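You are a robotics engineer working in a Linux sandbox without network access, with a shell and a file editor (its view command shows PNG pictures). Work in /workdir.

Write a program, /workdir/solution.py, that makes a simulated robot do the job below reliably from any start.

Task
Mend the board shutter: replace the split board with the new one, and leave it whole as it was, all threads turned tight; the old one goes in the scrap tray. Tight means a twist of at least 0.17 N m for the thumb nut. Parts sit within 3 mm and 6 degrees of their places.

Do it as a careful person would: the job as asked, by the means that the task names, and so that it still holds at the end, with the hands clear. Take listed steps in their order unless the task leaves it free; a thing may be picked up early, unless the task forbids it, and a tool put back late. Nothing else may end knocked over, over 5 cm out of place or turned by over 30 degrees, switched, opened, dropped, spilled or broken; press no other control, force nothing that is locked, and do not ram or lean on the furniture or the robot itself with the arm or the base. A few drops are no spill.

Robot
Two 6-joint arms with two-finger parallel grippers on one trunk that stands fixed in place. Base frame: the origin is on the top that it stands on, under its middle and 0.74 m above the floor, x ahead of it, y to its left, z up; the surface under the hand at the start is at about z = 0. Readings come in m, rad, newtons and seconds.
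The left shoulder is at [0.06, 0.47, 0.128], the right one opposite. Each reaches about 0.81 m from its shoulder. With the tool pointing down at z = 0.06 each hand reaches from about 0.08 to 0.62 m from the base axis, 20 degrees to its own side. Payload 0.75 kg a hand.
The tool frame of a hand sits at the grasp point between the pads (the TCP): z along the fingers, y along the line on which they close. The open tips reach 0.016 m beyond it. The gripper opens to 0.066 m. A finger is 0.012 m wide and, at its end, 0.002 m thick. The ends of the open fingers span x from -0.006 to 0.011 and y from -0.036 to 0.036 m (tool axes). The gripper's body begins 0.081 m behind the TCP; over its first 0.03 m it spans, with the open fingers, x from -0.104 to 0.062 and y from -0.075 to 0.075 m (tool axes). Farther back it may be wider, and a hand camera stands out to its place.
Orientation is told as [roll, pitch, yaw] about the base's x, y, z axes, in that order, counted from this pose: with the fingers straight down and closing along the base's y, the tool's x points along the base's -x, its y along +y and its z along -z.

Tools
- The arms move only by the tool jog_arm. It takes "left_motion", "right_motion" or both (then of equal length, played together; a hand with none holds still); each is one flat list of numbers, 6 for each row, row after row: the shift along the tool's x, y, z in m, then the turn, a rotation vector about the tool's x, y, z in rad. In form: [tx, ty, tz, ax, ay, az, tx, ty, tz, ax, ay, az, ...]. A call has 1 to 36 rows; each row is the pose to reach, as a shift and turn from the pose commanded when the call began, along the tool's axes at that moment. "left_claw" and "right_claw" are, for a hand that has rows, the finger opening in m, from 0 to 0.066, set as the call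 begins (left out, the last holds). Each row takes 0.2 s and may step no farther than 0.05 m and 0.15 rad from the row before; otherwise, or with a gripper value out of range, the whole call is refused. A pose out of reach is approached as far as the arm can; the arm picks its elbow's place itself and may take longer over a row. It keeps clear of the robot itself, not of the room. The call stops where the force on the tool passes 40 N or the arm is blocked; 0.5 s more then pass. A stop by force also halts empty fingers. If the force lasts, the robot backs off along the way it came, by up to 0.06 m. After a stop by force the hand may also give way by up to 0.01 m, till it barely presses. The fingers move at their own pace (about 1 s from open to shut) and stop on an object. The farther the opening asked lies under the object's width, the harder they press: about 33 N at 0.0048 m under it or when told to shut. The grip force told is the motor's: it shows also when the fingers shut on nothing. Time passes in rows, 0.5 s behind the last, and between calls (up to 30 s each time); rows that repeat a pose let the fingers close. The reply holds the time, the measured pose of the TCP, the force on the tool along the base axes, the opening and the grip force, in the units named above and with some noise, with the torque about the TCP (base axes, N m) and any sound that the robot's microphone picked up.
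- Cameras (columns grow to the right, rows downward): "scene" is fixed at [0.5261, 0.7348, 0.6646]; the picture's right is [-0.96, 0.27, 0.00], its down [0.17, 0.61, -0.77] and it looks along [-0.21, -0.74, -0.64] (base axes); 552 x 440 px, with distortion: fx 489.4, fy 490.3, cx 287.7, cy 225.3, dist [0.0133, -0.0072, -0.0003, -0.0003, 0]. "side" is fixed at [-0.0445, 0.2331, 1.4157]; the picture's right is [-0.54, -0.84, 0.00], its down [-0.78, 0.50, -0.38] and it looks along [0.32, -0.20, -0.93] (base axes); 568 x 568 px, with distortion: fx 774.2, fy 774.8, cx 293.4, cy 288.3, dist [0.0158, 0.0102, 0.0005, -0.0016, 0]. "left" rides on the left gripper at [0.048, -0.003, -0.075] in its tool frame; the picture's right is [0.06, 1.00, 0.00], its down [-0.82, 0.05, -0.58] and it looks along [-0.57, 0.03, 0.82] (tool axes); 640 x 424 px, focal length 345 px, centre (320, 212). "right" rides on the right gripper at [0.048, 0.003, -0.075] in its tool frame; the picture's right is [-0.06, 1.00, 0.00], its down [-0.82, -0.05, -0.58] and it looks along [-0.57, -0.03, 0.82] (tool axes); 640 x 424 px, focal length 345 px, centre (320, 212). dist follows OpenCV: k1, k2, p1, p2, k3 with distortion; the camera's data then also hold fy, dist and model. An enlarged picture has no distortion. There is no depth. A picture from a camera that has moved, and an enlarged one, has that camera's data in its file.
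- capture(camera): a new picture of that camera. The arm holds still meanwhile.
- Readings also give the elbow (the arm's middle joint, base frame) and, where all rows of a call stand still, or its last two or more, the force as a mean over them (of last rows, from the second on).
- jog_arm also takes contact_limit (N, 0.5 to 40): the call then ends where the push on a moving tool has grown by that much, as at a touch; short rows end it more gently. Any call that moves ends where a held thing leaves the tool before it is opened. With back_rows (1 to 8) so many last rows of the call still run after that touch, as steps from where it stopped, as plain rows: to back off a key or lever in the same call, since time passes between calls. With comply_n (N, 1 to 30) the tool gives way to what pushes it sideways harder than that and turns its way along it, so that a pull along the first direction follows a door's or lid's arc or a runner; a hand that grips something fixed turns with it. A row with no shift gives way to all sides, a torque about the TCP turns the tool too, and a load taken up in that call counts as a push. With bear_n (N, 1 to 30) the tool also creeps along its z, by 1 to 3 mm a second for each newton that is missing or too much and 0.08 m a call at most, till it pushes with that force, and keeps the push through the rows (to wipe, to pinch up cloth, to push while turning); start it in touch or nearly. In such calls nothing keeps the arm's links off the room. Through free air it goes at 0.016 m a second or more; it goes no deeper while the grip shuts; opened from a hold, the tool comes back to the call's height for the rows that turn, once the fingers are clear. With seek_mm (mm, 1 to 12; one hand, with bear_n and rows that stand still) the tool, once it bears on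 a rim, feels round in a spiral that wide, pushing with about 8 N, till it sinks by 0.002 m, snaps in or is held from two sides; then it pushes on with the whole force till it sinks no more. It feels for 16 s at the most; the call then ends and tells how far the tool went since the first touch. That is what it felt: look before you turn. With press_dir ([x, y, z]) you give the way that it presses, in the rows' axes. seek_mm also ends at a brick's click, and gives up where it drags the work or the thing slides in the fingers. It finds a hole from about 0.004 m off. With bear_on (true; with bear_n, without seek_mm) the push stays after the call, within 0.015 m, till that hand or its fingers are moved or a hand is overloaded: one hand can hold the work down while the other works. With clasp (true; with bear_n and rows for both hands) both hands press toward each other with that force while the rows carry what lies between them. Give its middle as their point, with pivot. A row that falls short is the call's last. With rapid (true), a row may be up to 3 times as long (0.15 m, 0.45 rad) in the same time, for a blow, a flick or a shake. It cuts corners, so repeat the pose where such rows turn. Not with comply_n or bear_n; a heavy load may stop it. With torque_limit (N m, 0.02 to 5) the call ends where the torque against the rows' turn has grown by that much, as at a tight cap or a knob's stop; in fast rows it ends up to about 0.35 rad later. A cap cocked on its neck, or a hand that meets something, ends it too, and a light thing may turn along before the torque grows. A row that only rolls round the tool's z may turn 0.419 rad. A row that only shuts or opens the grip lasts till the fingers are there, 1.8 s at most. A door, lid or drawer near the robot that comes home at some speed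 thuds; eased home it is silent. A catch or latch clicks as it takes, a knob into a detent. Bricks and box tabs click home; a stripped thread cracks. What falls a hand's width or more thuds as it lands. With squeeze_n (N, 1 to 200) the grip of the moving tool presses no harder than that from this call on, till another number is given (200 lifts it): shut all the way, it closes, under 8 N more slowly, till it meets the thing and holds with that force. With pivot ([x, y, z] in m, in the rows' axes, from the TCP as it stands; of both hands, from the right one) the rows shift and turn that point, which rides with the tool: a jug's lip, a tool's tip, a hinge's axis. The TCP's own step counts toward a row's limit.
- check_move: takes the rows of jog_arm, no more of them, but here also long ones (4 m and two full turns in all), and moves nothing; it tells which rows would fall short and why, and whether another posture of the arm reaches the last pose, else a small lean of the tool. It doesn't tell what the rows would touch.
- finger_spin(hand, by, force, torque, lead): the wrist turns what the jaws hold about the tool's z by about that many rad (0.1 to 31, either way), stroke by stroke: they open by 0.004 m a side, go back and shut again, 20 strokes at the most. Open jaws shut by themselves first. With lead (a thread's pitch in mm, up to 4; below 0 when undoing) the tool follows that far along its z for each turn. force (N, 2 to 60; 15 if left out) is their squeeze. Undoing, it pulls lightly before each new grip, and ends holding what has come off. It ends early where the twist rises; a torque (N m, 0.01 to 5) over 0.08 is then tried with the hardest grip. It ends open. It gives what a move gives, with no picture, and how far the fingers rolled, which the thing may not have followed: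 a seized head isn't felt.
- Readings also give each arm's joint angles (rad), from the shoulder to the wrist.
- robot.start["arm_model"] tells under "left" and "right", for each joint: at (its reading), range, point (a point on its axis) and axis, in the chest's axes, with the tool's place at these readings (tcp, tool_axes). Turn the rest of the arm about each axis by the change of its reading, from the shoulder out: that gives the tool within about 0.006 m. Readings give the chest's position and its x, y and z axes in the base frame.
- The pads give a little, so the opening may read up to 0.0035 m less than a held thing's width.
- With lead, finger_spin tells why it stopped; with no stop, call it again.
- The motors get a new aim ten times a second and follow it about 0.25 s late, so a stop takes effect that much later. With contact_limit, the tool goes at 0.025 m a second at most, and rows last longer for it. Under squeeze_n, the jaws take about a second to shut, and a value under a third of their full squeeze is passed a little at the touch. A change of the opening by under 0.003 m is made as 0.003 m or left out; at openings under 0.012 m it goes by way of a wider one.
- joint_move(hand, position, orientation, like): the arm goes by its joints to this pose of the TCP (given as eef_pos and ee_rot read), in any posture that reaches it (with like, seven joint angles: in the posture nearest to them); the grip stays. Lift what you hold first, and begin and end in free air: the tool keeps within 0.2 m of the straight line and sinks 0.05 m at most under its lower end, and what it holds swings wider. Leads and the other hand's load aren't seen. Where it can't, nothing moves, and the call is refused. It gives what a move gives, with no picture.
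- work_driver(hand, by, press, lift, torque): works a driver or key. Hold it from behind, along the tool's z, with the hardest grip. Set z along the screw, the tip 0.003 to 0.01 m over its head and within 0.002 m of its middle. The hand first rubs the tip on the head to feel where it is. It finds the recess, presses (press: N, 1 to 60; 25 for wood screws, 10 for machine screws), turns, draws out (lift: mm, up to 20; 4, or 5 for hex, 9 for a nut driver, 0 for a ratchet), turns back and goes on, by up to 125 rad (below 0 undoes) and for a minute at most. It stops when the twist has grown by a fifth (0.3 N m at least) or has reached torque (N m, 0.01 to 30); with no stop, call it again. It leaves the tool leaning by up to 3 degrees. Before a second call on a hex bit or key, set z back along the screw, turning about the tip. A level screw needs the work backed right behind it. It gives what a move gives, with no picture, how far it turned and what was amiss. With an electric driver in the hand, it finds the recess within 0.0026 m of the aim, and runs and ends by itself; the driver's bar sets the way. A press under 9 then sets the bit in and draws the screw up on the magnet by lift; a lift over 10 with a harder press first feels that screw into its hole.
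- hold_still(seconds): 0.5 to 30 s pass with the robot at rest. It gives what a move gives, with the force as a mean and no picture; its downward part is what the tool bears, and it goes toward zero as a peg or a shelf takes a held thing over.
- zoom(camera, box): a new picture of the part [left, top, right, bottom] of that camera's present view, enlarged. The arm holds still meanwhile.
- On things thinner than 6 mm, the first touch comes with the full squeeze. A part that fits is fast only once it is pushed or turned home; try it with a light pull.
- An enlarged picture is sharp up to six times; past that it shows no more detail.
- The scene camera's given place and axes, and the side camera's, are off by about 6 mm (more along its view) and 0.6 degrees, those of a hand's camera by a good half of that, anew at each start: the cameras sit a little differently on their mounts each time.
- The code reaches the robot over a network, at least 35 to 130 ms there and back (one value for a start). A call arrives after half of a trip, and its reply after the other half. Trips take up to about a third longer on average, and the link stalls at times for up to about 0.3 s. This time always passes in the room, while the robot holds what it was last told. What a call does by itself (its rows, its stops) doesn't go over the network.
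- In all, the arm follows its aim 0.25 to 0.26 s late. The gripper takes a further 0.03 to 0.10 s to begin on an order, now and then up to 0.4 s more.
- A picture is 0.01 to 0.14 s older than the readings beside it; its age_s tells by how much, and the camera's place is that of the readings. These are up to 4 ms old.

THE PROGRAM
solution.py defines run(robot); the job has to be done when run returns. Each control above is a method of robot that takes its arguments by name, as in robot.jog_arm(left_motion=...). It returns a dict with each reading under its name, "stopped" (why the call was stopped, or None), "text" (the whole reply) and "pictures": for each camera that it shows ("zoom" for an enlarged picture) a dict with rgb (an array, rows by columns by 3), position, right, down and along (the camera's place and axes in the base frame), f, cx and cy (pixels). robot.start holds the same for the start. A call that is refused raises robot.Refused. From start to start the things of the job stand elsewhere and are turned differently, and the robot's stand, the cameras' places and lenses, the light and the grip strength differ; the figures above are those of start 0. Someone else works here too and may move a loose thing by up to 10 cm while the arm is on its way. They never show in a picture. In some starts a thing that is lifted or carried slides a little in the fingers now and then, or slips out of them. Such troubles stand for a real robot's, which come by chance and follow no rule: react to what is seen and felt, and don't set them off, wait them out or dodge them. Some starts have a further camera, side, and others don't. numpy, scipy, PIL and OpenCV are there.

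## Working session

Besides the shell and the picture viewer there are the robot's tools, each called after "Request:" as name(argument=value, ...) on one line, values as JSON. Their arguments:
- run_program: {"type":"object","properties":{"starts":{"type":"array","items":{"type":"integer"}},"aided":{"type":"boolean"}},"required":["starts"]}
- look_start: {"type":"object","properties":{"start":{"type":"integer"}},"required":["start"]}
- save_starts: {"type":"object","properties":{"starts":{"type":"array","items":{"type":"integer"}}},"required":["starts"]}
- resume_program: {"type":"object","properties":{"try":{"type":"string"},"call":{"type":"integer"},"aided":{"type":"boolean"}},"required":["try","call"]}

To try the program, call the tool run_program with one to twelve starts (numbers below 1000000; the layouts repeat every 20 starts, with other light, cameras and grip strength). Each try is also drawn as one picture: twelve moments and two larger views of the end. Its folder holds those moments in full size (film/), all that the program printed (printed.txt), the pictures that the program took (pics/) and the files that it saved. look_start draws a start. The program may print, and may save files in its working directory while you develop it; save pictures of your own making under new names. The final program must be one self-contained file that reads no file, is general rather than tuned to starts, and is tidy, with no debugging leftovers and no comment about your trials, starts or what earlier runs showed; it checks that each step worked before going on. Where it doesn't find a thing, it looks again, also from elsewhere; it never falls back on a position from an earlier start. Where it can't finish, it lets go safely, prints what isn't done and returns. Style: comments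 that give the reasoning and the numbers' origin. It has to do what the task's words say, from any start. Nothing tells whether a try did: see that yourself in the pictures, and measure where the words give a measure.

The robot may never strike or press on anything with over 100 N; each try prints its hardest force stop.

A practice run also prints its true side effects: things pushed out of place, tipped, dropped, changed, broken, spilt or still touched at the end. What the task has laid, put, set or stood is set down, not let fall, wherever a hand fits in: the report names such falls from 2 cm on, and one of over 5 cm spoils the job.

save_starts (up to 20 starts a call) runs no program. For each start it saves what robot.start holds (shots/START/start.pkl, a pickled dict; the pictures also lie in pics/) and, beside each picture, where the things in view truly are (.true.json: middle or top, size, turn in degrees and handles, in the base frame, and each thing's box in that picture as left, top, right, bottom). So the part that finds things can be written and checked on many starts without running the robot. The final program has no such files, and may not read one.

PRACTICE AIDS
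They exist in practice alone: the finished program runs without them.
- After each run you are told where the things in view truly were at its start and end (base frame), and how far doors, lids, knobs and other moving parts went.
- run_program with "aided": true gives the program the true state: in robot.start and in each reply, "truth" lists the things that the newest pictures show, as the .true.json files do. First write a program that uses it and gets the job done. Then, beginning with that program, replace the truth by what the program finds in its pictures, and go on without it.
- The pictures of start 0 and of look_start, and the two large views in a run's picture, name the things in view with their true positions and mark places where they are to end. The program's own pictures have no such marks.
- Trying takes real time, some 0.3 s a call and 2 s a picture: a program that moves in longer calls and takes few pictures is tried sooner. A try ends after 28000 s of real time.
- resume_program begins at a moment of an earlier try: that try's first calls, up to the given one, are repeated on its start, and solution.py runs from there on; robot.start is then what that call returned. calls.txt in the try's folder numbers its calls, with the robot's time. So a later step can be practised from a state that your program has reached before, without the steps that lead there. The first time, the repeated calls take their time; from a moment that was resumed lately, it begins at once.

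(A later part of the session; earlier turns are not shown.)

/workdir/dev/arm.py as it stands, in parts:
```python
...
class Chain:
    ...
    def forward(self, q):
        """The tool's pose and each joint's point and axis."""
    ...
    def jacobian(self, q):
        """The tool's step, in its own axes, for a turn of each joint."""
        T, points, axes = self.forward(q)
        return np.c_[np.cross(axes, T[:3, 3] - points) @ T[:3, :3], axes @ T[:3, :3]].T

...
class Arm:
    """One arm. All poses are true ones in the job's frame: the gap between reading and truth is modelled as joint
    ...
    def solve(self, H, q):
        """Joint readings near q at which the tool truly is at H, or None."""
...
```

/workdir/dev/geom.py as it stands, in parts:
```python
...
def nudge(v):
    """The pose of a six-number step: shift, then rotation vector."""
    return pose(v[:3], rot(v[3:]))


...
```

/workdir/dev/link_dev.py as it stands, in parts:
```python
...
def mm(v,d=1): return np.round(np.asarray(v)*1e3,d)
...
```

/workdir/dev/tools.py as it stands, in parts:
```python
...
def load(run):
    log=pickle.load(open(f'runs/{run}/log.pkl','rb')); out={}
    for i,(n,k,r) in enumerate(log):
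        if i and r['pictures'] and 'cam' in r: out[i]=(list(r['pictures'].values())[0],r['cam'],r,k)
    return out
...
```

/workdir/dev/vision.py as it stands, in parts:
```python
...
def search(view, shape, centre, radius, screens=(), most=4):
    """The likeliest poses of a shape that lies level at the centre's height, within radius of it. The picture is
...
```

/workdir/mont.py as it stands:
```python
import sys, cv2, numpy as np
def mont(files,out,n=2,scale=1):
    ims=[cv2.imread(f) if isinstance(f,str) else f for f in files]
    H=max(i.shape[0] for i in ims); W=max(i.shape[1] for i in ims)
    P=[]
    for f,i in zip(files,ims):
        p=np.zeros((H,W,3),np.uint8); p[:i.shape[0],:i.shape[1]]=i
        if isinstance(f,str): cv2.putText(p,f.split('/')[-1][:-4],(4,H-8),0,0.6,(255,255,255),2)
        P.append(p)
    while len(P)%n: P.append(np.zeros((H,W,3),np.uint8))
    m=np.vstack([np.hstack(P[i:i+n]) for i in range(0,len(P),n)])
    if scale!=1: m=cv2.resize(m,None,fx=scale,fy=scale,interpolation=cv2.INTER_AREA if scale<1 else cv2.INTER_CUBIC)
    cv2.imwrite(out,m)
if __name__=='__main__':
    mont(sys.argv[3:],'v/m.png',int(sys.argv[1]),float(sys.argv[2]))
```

```bash
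cd /workdir; cat > rep.py <<'E'
"""Short report of the runs that match a glob: oddities only."""
import sys,re,glob,numpy as np
def arr(s): return np.array(s.split(),float)
for d in sorted(glob.glob('runs/'+sys.argv[1]+'*'),key=lambda d:(d[:8],int(d.split('start')[-1].split('_')[0]))):
    try: L=open(d+'/out.txt').read().split('\n')
    except Exception: print(d,'no log'); continue
    print('#####',d,open(d+'/printed.txt').read().strip()[-150:])
    tries={}
    for l in L:
        odd=False
        if m:=re.search(r'confirm .*? (\d\.\d\d) (\d+) change \[(.*?)\]',l): odd=float(m[1])<.72 or np.abs(arr(m[3])[:3]).max()>3.5
        elif m:=re.search(r'hold .*? (\d\.\d\d) (\d+) change \[(.*?)\]',l): odd=float(m[1])<.72 or np.abs(arr(m[3])[:3]).max()>2 or abs(arr(m[3])[4])>45
        elif m:=re.search(r'fix \w+ (\d\.\d\d) (\d+) px (\S+) surprise \[(.*?)\]',l): odd=(float(m[1])<.7 and int(m[2])>20) or (np.abs(arr(m[4])).max()>2.5 and float(m[3])<15)
        elif m:=re.search(r'PRESSED (.*?) (\d+) \[',l): tries[m[1]]=tries.get(m[1],0)+1
        elif '   !' in l: odd='torque grew' not in l
        elif re.search(r'LOST|NOT |NO |Trouble|Error|ODD',l): odd=True
        if odd: print(l[:int(sys.argv[2]) if len(sys.argv)>2 else 190])
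    print('presses',list(tries.values()))
E
python3 rep.py 012 150
```

```text
##### runs/012_start0 FAILED fit the left strap Trouble('the left strap could not be seen well enough to take it')
208 t445   confirm left strap 0.60 26 change [  0.4  -2.1   2.    0.7   5.5 -24.9] at [119.1 325.   17.7   9.9  18.3 -23.6]
208 t445 NOT CONFIRMED left strap
217 t460   hold right strap 0.97 87 change [ 0.2 -0.  -0.1 -1.9 48.9 -3.4] hold [ 31.1   0.1 -13.1   1.9  48.9   3.4] gap 0.0296
238 t494   fix left 0.68 77 px 4.2 surprise [ 0.1  0.2 -0.3] [-0.4  0.  -1.4] at [-1.7 25.9 65.3]
240 t500   hold split board 0.62 53 change [ -0.    0.   -0.1  -0.2 -12.8  -1. ] hold [  -24.      0.    -18.7     7.9    -7.4 -1569.7] gap 0.054
240 t500   hold split board 0.63 53 change [  0.1   0.   -0.1  -0.2 -13.7  -1. ] hold [  -24.1     0.    -18.7     8.6    -8.1 -1569.7] gap 0.054
240 t500   confirm scrap tray 0.46 36 change [ 0.7  0.   2.5  2.8  0.4 -3.5] at [172.3 306.7  13.3   1.6   5.4  -2.6]
242 t503    ! jog_arm stopped in row 3 (left hand): the force on the tool passed its limit at 46 N (the readings are from after the stop); the command
244 t505    ! jog_arm stopped in row 3 (left hand): the force on the tool passed its limit at 47 N (the readings are from after the stop); the command
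246 t507    ! jog_arm stopped in row 3 (left hand): the force on the tool passed its limit at 46 N (the readings are from after the stop); the command
251 t514   confirm split board 0.09 14 change [ 0.9  1.  -0.   0.2  0.4 -9.9] at [177.9 302.1  45.3 -24.7 -39.7 -13.6]
251 t514 NOT CONFIRMED split board
262 t537   hold new board 0.65 54 change [-0.  -0.1  0.1  0.4 -2.4  0.2] hold [ -24.8    0.   -18.5   -2.4   -1.2 1565. ] gap 0.0544
262 t537   hold new board 0.66 55 change [-0.  -0.1  0.2  0.5 -2.5  0.2] hold [ -24.8    0.   -18.5   -2.5   -1.2 1564.9] gap 0.0544
296 t589   fix right 0.66 66 px 4.9 surprise [0.6 0.1 0.8] [ 1.9 -1.1  1.1] at [ -30.4 -105.3   92.2]
296 t589   confirm right strap 0.98 88 change [ 0.2 -1.5 -5.7 -3.3 14.3 -2. ] at [   1.3 -105.    43.7    2.9    9.     1.1]
299 t596   confirm left strap 0.08 3 change [ 1.9 -1.1  0.1  0.   0.3  6.5] at [120.5 326.   15.8   9.5  12.9   7.9]
303 t607   confirm left strap 0.41 35 change [ 0.2  0.8 -0.3  1.   0.1 21.3] at [   68.6   311.2    32.2    10.6     0.4 -2807.2]
317 t640   confirm left strap 0.43 37 change [-2.1  0.7 -1.   4.5 -6.8 10.4] at [   67.5   311.2    31.1     0.9    -5.3 -2819. ]
    raise Trouble('the %s could not be seen well enough to take it' % thing.name)
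<run_path>.Trouble: the left strap could not be seen well enough to take it
presses [2, 1]
##### runs/012_start1 done at 1093.8
171 t407   hold far left nut 0.71 24 change [-0.3  0.1  0.4  0.4 -3.2 -0. ] hold [  0.6   0.3 -20.3  -0.5   3.9  -0. ] gap 0.0223
231 t504   hold split board 0.66 56 change [ 0.1  0.   0.  -0.3 -0.9 -0.4] hold [  -25.3     0.1   -16.9     0.      1.1 -1569.4] gap 0.0542
231 t504   hold split board 0.65 55 change [ 0.2  0.   0.  -0.2 -1.2 -0.4] hold [  -25.3     0.1   -16.9     0.2     0.9 -1569.4] gap 0.0542
231 t504   confirm scrap tray 0.46 43 change [-0.3 -0.   2.5  4.2  0.4 -1.1] at [171.4 293.3  11.7   1.7   7.4  -3.1]
242 t519   confirm split board 0.00 0 change [0. 0. 0. 0. 0. 0.] at [170.5 293.1  14.1  -3.5  -3.1  -2.1]
242 t519 NOT CONFIRMED split board
334 t661   hold far left nut 0.68 26 change [  0.2  -0.2  -0.5  -0.9 -14.9   0.1] hold [  1.3   0.  -20.5   0.9 -18.8  -0.1] gap 0.0223
334 t661   hold far left nut 0.71 27 change [  0.2  -0.2  -0.6  -1.  -18.1   0.1] hold [  1.3   0.  -20.3   1.  -22.   -0.1] gap 0.0223
343 t672   hold far left nut 0.56 22 change [  0.4  -0.2  -0.9  -0.8 -19.7   0.1] hold [  1.4   0.  -20.5   1.8 -19.9  -0.1] gap 0.0223
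343 t672   hold far left nut 0.66 25 change [  0.6  -0.1  -1.3  -0.6 -19.4   0.1] hold [  1.1   0.1 -20.1   1.5 -19.6  -0.1] gap 0.0223
354 t684   hold far left nut 0.56 22 change [  0.4  -0.1  -0.8  -0.7 -21.2   0. ] hold [  1.6   0.2 -20.9   1.6 -19.8  -0. ] gap 0.0223
354 t684   hold far left nut 0.71 27 change [  0.7  -0.2  -1.5  -0.6 -23.3   0.1] hold [  1.3   0.1 -20.2   1.4 -21.9  -0.1] gap 0.0223
460 t909   hold far right nut 0.69 27 change [ 0.3  0.1 -0.3  0.7 -8.4 -0. ] hold [  1.5  -0.1 -19.8  -0.8 -24.6  -0.1] gap 0.0223
504 t1004   hold near right nut 0.69 24 change [ 0.2  0.1  0.1  0.2 -1.9  0. ] hold [  0.1   0.  -20.2  -0.1 -21.7  -0. ] gap 0.0223
504 t1004   hold near right nut 0.77 30 change [-0.5 -0.1  0.8 -0.5 47.4 -0. ] hold [  0.3  -0.1 -21.    0.5  27.6   0. ] gap 0.0223
presses [1, 1, 3, 3, 1, 1, 1]
##### runs/012_start2 FAILED fit the left strap Trouble('the left strap could not be seen well enough to take it')
186 t430   confirm strap rests 0.63 52 change [ 1.  -0.6  0.6  0.4  1.3 -5.5] at [122.6 322.    7.1   4.2   5.   -1.4]
197 t445   confirm left strap 0.48 16 change [  0.   -3.    0.1   0.1  -0.6 -32.6] at [119.6 320.3  14.1   4.3   9.4 -33.7]
197 t445 NOT CONFIRMED left strap
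231 t504   confirm scrap tray 0.77 58 change [ 1.3 -0.   4.1 16.2  0.4  1.5] at [173.1 233.6  10.   16.6  11.3   2. ]
242 t520   confirm split board 0.00 0 change [ 0.  0.  0. -0.  0. -0.] at [171.  236.   11.8   6.9   7.7   0.8]
242 t520 NOT CONFIRMED split board
287 t600   confirm left strap 0.03 1 change [ 0.  -0.5 -0.   0.  -0.1  2.2] at [119.6 322.8  14.    4.4   9.9   1.1]
291 t613   confirm left strap 0.39 24 change [ 0.1 -0.4  2.6 -0.7 -9.3  6.4] at [  111.4   320.9    28.1   -12.8    -0.2 -2943.8]
295 t625   confirm left strap 0.50 19 change [-0.   0.1  1.4  0.4  3.4 -4.1] at [111.1 320.4  22.9  -0.7  -3.7 325.9]
299 t637   confirm left strap 0.50 47 change [ 5.   0.5  0.4 -0.1  1.5  4.9] at [   61.6   303.1    24.      8.7     1.3 -2817.5]
303 t650   confirm left strap 0.59 23 change [-0.   1.1  0.7  0.1  0.6 14.4] at [108.9 321.3  28.4  -4.9 -10.3 335.3]
    raise Trouble('the %s could not be seen well enough to take it' % thing.name)
<run_path>.Trouble: the left strap could not be seen well enough to take it
presses [1, 1]
##### runs/012_start3 FAILED fit the left strap Trouble('the left strap could not be seen well enough to take it')
82 t198   fix right 0.39 28 px 3.7 surprise [ 0.1  0.3 -0. ] [0.  0.2 1.9] at [  69.5 -106.1   86.4]
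84 t200   fix right 0.57 31 px 2.8 surprise [ 0.  -0.4  0. ] [ 1.2 -0.1 -1.1] at [  70.6 -146.1   93.1]
95 t214   fix right 0.67 46 px 3.9 surprise [-0.2 -0.6 -0. ] [ 0.5  0.3 -3.5] at [  71.5 -148.9  103.2]
184 t414   hold left strap 0.45 44 change [ 0.7 -0.   0.4 -0.1 -9.   3.1] hold [ 30.8  -0.1 -11.8   0.1  -9.   -3.1] gap 0.0294
197 t434   confirm left strap 0.60 25 change [ -0.1  -1.1   1.1  -0.    2.3 -32. ] at [120.2 326.8  20.4   4.7   9.8 -31. ]
197 t434 NOT CONFIRMED left strap
207 t451   hold right strap 0.36 41 change [-0.4 -0.3 -0.2 -0.1 13.7  9.1] hold [ 32.3  -0.6 -11.9   0.1  13.7  -9.1] gap 0.0294
207 t451   hold right strap 0.96 85 change [ 0.1  0.1  1.6 -3.  94.6 -5.6] hold [ 31.6   0.3 -16.3   3.   94.6   5.6] gap 0.0294
240 t503   confirm split board 0.00 0 change [0. 0. 0. 0. 0. 0.] at [171.2 257.2  13.3   8.2  10.5  -1. ]
240 t503 NOT CONFIRMED split board
253 t529   hold new board 0.62 61 change [  1.3  -0.1   0.2  -0.1 -19.1  -3.2] hold [ -26.9   -0.1  -19.2   -4.8   -6.6 1569.7] gap 0.0544
286 t578   fix right 0.66 73 px 4.9 surprise [-0.4 -0.1 -0.2] [ 0.4  0.5 -0.9] at [ -33.9 -106.    90.7]
289 t586   confirm left strap 0.05 2 change [-0.   0.5  0.  -0.   0.  -0.2] at [120.3 328.5  19.3   4.8   7.4   0.8]
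293 t593   confirm left strap 0.58 28 change [ 0.8 -0.5  1.1  0.3  1.7  2.1] at [108.9 331.5  27.5  -0.7  -0.3 276.8]
297 t600   confirm left strap 0.62 29 change [ 0.9  0.4 -0.7  0.3 -2.6  4.3] at [109.2 331.7  24.5  -0.9  -5.4 270.8]
301 t607   confirm left strap 0.60 29 change [ 1.9 -1.1 -0.   0.3 -0.4  2.5] at [110.5 330.9  24.8  -1.4  -3.  271.1]
305 t614   confirm left strap 0.62 30 change [ 0.4 -0.2 -0.7  0.1 -2.3 -0.3] at [109.6 330.9  24.4  -1.8  -5.6 266.6]
    raise Trouble('the %s could not be seen well enough to take it' % thing.name)
<run_path>.Trouble: the left strap could not be seen well enough to take it
presses [1, 1]
```

```bash
cd /workdir; python3 mont.py 3 1 runs/012_start3/ov_{082,084,184,207,253}_look.jpg runs/012_start0/ov_{238,240,262,296}_look.jpg; awk '/===== 9/{f=1} /===== 10/{f=0} f' runs/012_start0/out.txt | cut -c1-170;  awk '/===== 6/{f=1} /===== 7/{f=0} f' runs/012_start3/out.txt | grep -v fix | cut -c1-170
```

```text
278 t559 ===== 9 fit the right strap cpu 12
280 t564   fix right 0.00 0 px 6.4 surprise [0. 0. 0.] [-0. -0. -0.] at [ -12.2 -308.9   80.6]
280 t564   confirm right strap 0.91 91 change [-0.  -1.  -0.8  2.4 -1.9 -0.4] at [  21.2 -311.7   25.1   -3.3   -2.4  -11. ]
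282 t568 at right strap [-1.   0.2  0.7 -2.9  0.2 -2.8] [-0.9  0.5 -0.8]
284 t571 lifted right strap by 14.9 [ -13.4 -312.8   49.1] 0.0296 33.4 [-0.6  0.  -1.9]
285 t571   hold right strap 0.93 82 change [ 0.1 -0.   0.1  0.  -6.  -2.3] hold [ 30.8   0.1 -11.2  -0.   -6.    2.3] gap 0.0296
285 t571   fix right 0.00 0 px 7.9 surprise [0. 0. 0.] [-0. -0. -0.] at [ -13.4 -312.8   49.1]
286 t575 carried right strap [   2.7 -107.9   73.5] 0.0296 [40. 40. 40. 40. 58. 75. 75. 75. 75. 75. 75. 75.]
287 t575   hold right strap 0.97 86 change [-0.7  0.  -0.3  1.1  4.8  0.5] hold [ 31.5   0.1 -11.1  -1.1  -1.2   1.9] gap 0.0296
287 t575   fix right 0.99 39 px 6.5 surprise [-0.7 -0.   0.2] [-0.8  0.1  1.3] at [ -28.1 -107.6   84.6]
291 t580 hover [-0.4 -0.  -0.3] [-3.8  1.5  2.2]
292 t582 PRESSED right strap 0 [ 0.2  0.2 -5.7 -9.6  5.4  4.2] [-1.3 -1.  -2.6]
293 t584 seated right strap [ 1.1  1.5  5.5  6.2 -5.2  3.1] [-3.8 -3.  10.1]
296 t589   fix right 0.66 66 px 4.9 surprise [0.6 0.1 0.8] [ 1.9 -1.1  1.1] at [ -30.4 -105.3   92.2]
296 t589   confirm right strap 0.98 88 change [ 0.2 -1.5 -5.7 -3.3 14.3 -2. ] at [   1.3 -105.    43.7    2.9    9.     1.1]
197 t434 ===== 6 take off the right strap cpu 9
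200 t441   confirm right strap 0.92 85 change [ 0.3  0.1  0.5 -0.5  7.9  3.4] at [   0.3 -104.9   44.5   -0.5    7.9    3.4]
204 t447 at right strap [-0.8  0.5 -0.2 -3.   0.2  0.3] [1.2 2.3 0.3]
206 t451 lifted right strap by 29.7 [ -32.4 -107.9   79.3] 0.0294 33.4 [ 2.6  1.  -4.7]
207 t451   hold right strap 0.36 41 change [-0.4 -0.3 -0.2 -0.1 13.7  9.1] hold [ 32.3  -0.6 -11.9   0.1  13.7  -9.1] gap 0.0294
207 t451   hold right strap 0.96 85 change [ 0.1  0.1  1.6 -3.  94.6 -5.6] hold [ 31.6   0.3 -16.3   3.   94.6   5.6] gap 0.0294
208 t455 carried right strap [  19.2 -307.4   56.3] 0.0294 [74. 74. 74. 74. 74. 74. 74. 57. 53. 53. 53. 53.]
209 t455   hold right strap 1.00 89 change [ 0.  -0.1 -0.1 -1.8  2.6 -0.8] hold [ 31.6   0.2 -16.2   4.8  97.2   6.6] gap 0.0294
209 t455   confirm nut dish 1.00 26 change [ 1.6  1.1 -0.9  1.1 -1.8  1.1] at [   0.7 -309.6   12.4   -1.6   -4.2    0.7]
211 t458 hover [-0.1  0.4  0.3] [ 3.4 -3.5 -0.9]
212 t460 down [-0.2  0.5  1.9  2.6  3.2  2.7] short 4.4 [-1.8 -1.7  9. ]
213 t461 down [ 0.1 -0.   2.4  7.8  9.3  1.1] short 7.7 [-5.6 -3.  19.2]
216 t464   confirm right strap 0.93 85 change [-0.4 -0.5  0.1  5.3 -3.6 -1.9] at [  21.3 -311.3   24.8   -2.4    5.8   -4.2]
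```

View /workdir/v/m.png

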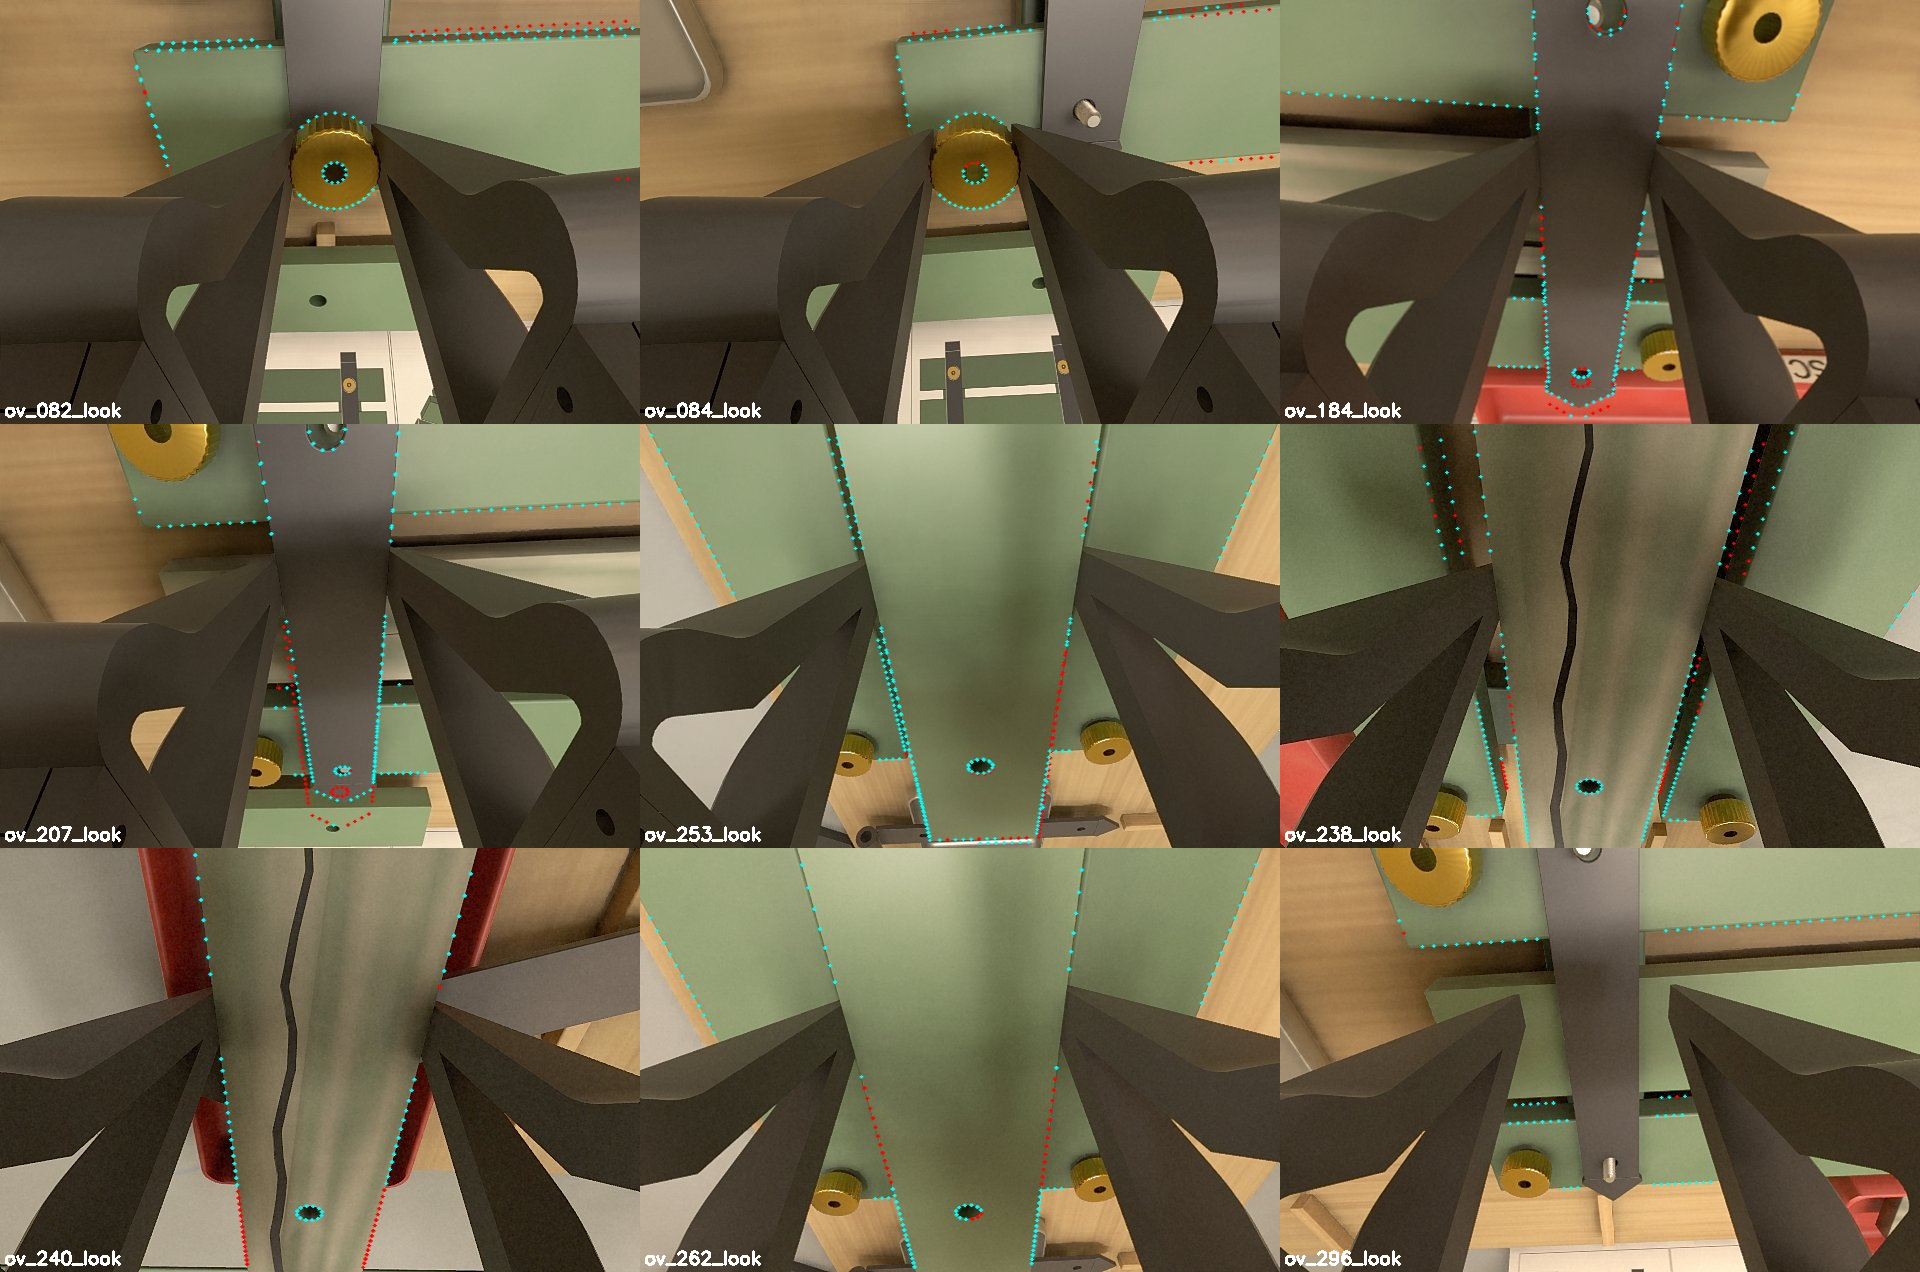

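```bash
cd /workdir; cat > /tmp/a.py <<'E'
from dev.tools import *
import re
for s in range(4):
    run=f'012_start{s}'; log=pickle.load(open(f'runs/{run}/log.pkl','rb')); st=pickle.load(open(f'shots/{s}/start.pkl','rb'))
    txt=open(f'runs/{run}/out.txt').read()
    class L: last=st
    for m in re.finditer(r'^(\d+) t\d+ lifted (.*?) by',txt,re.M):
        if 'nut' in m[2] and s>0: continue
        i=int(m[1])-1; n,k,r=log[i]; side='left' if 'left_motion' in k else 'right'; a=Arm(L,side)
        q0=np.array(log[i-1][2][side+'_joint angles'])[a.chain.moving]; q1=np.array(r[side+'_joint angles'])[a.chain.moving]
        G=a.chain.forward(q0)[0]@nudge(np.array(k[side+'_motion'][-6:])); a.error[:]=0; qg=a.solve(G,q0)
        T=a.chain.forward(q1)[0]; J=a.chain.jacobian(q1); tau=J[:3].T@(T[:3,:3].T@[0,0,-1])
        print(s,m[2][:14].ljust(14),'err',mm(q1-qg),'lever',mm(tau,0)[[1,2,4]],'moved',mm(qg-q0,0),'xyz',mm((T-G)[:3,3]),r[side+'_wrist_force'][2])
E
python3 - < /tmp/a.py
```

```text
0 near right nut err [-2.   4.   4.5 -3.  -3.5 -7. ] lever [354. 268.  -0.] moved [  0. -28. -31.  -0.  59.   0.] xyz [ 0.7 -1.4 -2.6] -1.2
0 far right nut  err [ 0.   8.6  2.6  0.  -7.1 -9. ] lever [441. 283.   1.] moved [ -0. -22. -31.  -0.  52.  -0.] xyz [ 0.2  0.2 -4.5] -0.6
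0 near left nut  err [-0.   4.6  2.9 -1.  -0.5 14. ] lever [450. 283.  -1.] moved [  0. -21. -31.   0.  51.   0.] xyz [-0.2  0.9 -2.9] -1.2
0 far left nut   err [ -0.1   8.1   4.9  -2.  -11.   11. ] lever [521. 296.  -1.] moved [  0. -13. -38.   0.  51.   0.] xyz [ 0.8 -0.3 -5.7] -0.1
0 left strap     err [ 1.9 16.9  6.4 -2.1  1.7  0.1] lever [464. 279.  -5.] moved [  0. -34. -48.   0.  82.  -0.] xyz [-1.8  2.5 -9.7] -3.2
0 right strap    err [ 0.1  4.8 13.3  1.9 -3.  -2.8] lever [373. 265.  -3.] moved [ -0. -49. -48.   0.  97.  -0.] xyz [-2.5 -3.2 -5.4] -2.2
0 split board    err [ 1.9 14.7  6.7 -3.  -1.4  1. ] lever [552. 294.  -5.] moved [  0. -15. -58.   0.  72.   0.] xyz [ -1.3   1.7 -10.1] -2.3
0 new board      err [ 0.  16.7 -5.6  2.  -3.  -2.1] lever [446. 270.  -2.] moved [ -0. -19. -17.  -0.  36.   0.] xyz [ 0.9  0.8 -5.9] -2.0
0 right strap    err [ 0.2 -0.1  9.2  1.2  2.  -1.1] lever [249. 235.  -2.] moved [ -0. -38. -23.  -0.  61.   0.] xyz [-3.7 -1.5 -2.2] -1.9
1 left strap     err [ 2.  21.1  2.2 -0.   1.7  2. ] lever [468. 285.   1.] moved [  0. -35. -49.   0.  84.  -0.] xyz [ -1.7   1.4 -10.5] -3.2
1 right strap    err [ 0.1 10.5 12.6 -2.9 -7.2 -2.2] lever [367. 265.  -3.] moved [ -0. -48. -48.  -0.  96.   0.] xyz [-1.4 -2.9 -7.3] -4.0
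1 split board    err [-0.  13.1  2.3 -2.  -1.4  0. ] lever [555. 302.   3.] moved [  0. -16. -55.   0.  71.  -0.] xyz [-0.1  1.1 -8. ] -1.2
1 new board      err [ 0.1 14.7  3.3 -2.  -3.   1. ] lever [441. 267.  -4.] moved [ -0. -19. -17.  -0.  36.   0.] xyz [-1.4 -0.9 -7.4] -2.5
1 right strap    err [ 0.3 -0.3 10.2 -1.7 -1.1 -0.2] lever [246. 239.  -1.] moved [ -0. -42. -26.  -0.  68.   0.] xyz [-3.3 -1.6 -2.4] -3.1
1 left strap     err [-0.1  8.   3.1 -0.  -3.9  0. ] lever [287. 252.   4.] moved [  0. -70. -47.   0. 117.  -0.] xyz [-0.6  0.6 -3.1] -3.4
2 left strap     err [ 0.  17.3  6.7 -0.  -0.1 -1.9] lever [423. 274.  -2.] moved [ -0. -40. -47.   0.  87.  -0.] xyz [-1.4  2.5 -9.2] -2.9
2 right strap    err [-0.3  7.5  4.1 -0.2  2.8 -2.9] lever [415. 272.  -4.] moved [  0. -43. -49.   0.  91.  -0.] xyz [-0.9 -2.  -4.3] -3.2
2 split board    err [  0.   16.7  13.2   0.1 -11.    1.8] lever [510. 288.  -2.] moved [ -0. -25. -43.  -0.  68.   0.] xyz [ -1.1   2.1 -12.4] -1.6
2 new board      err [-0.1  6.7  1.8  3.9  6.7 -1.9] lever [466. 275.  -4.] moved [  0. -27. -30.   0.  56.  -0.] xyz [-2.4 -0.6 -3.7] -2.6
2 right strap    err [-0.1  3.3  9.4 -3.1 -0.4  0. ] lever [273. 233.  -3.] moved [  0. -30. -19.   0.  49.  -0.] xyz [-2.7 -2.6 -3.1] -2.5
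3 left strap     err [-2.1 16.3  6.3  2.8  5.3 -3.6] lever [469. 280.  -6.] moved [  0. -33. -48.   0.  82.  -0.] xyz [-1.1  3.6 -9.5] -3.0
3 right strap    err [-0.2 12.   9.2 -2.1 -6.8 -2.9] lever [373. 268.   0.] moved [  0. -47. -47.   0.  94.  -0.] xyz [-0.8 -2.1 -7. ] -4.7
3 split board    err [ 0.   4.5 13.5  0.  -4.  -2.2] lever [558. 297.  -3.] moved [ -0. -12. -62.  -0.  74.   0.] xyz [-1.   2.2 -6.5] -0.8
3 new board      err [-0.1 11.9  8.5 -0.  -7.2  2. ] lever [443. 270.   0.] moved [  0. -19. -17.   0.  36.  -0.] xyz [-2.  -0.9 -7.6] -1.4
3 right strap    err [ 0.   5.7  7.5  1.9 -3.8  2.2] lever [247. 236.   1.] moved [ -0. -38. -23.   0.  61.  -0.] xyz [-2.4 -0.8 -3.2] -3.3
```

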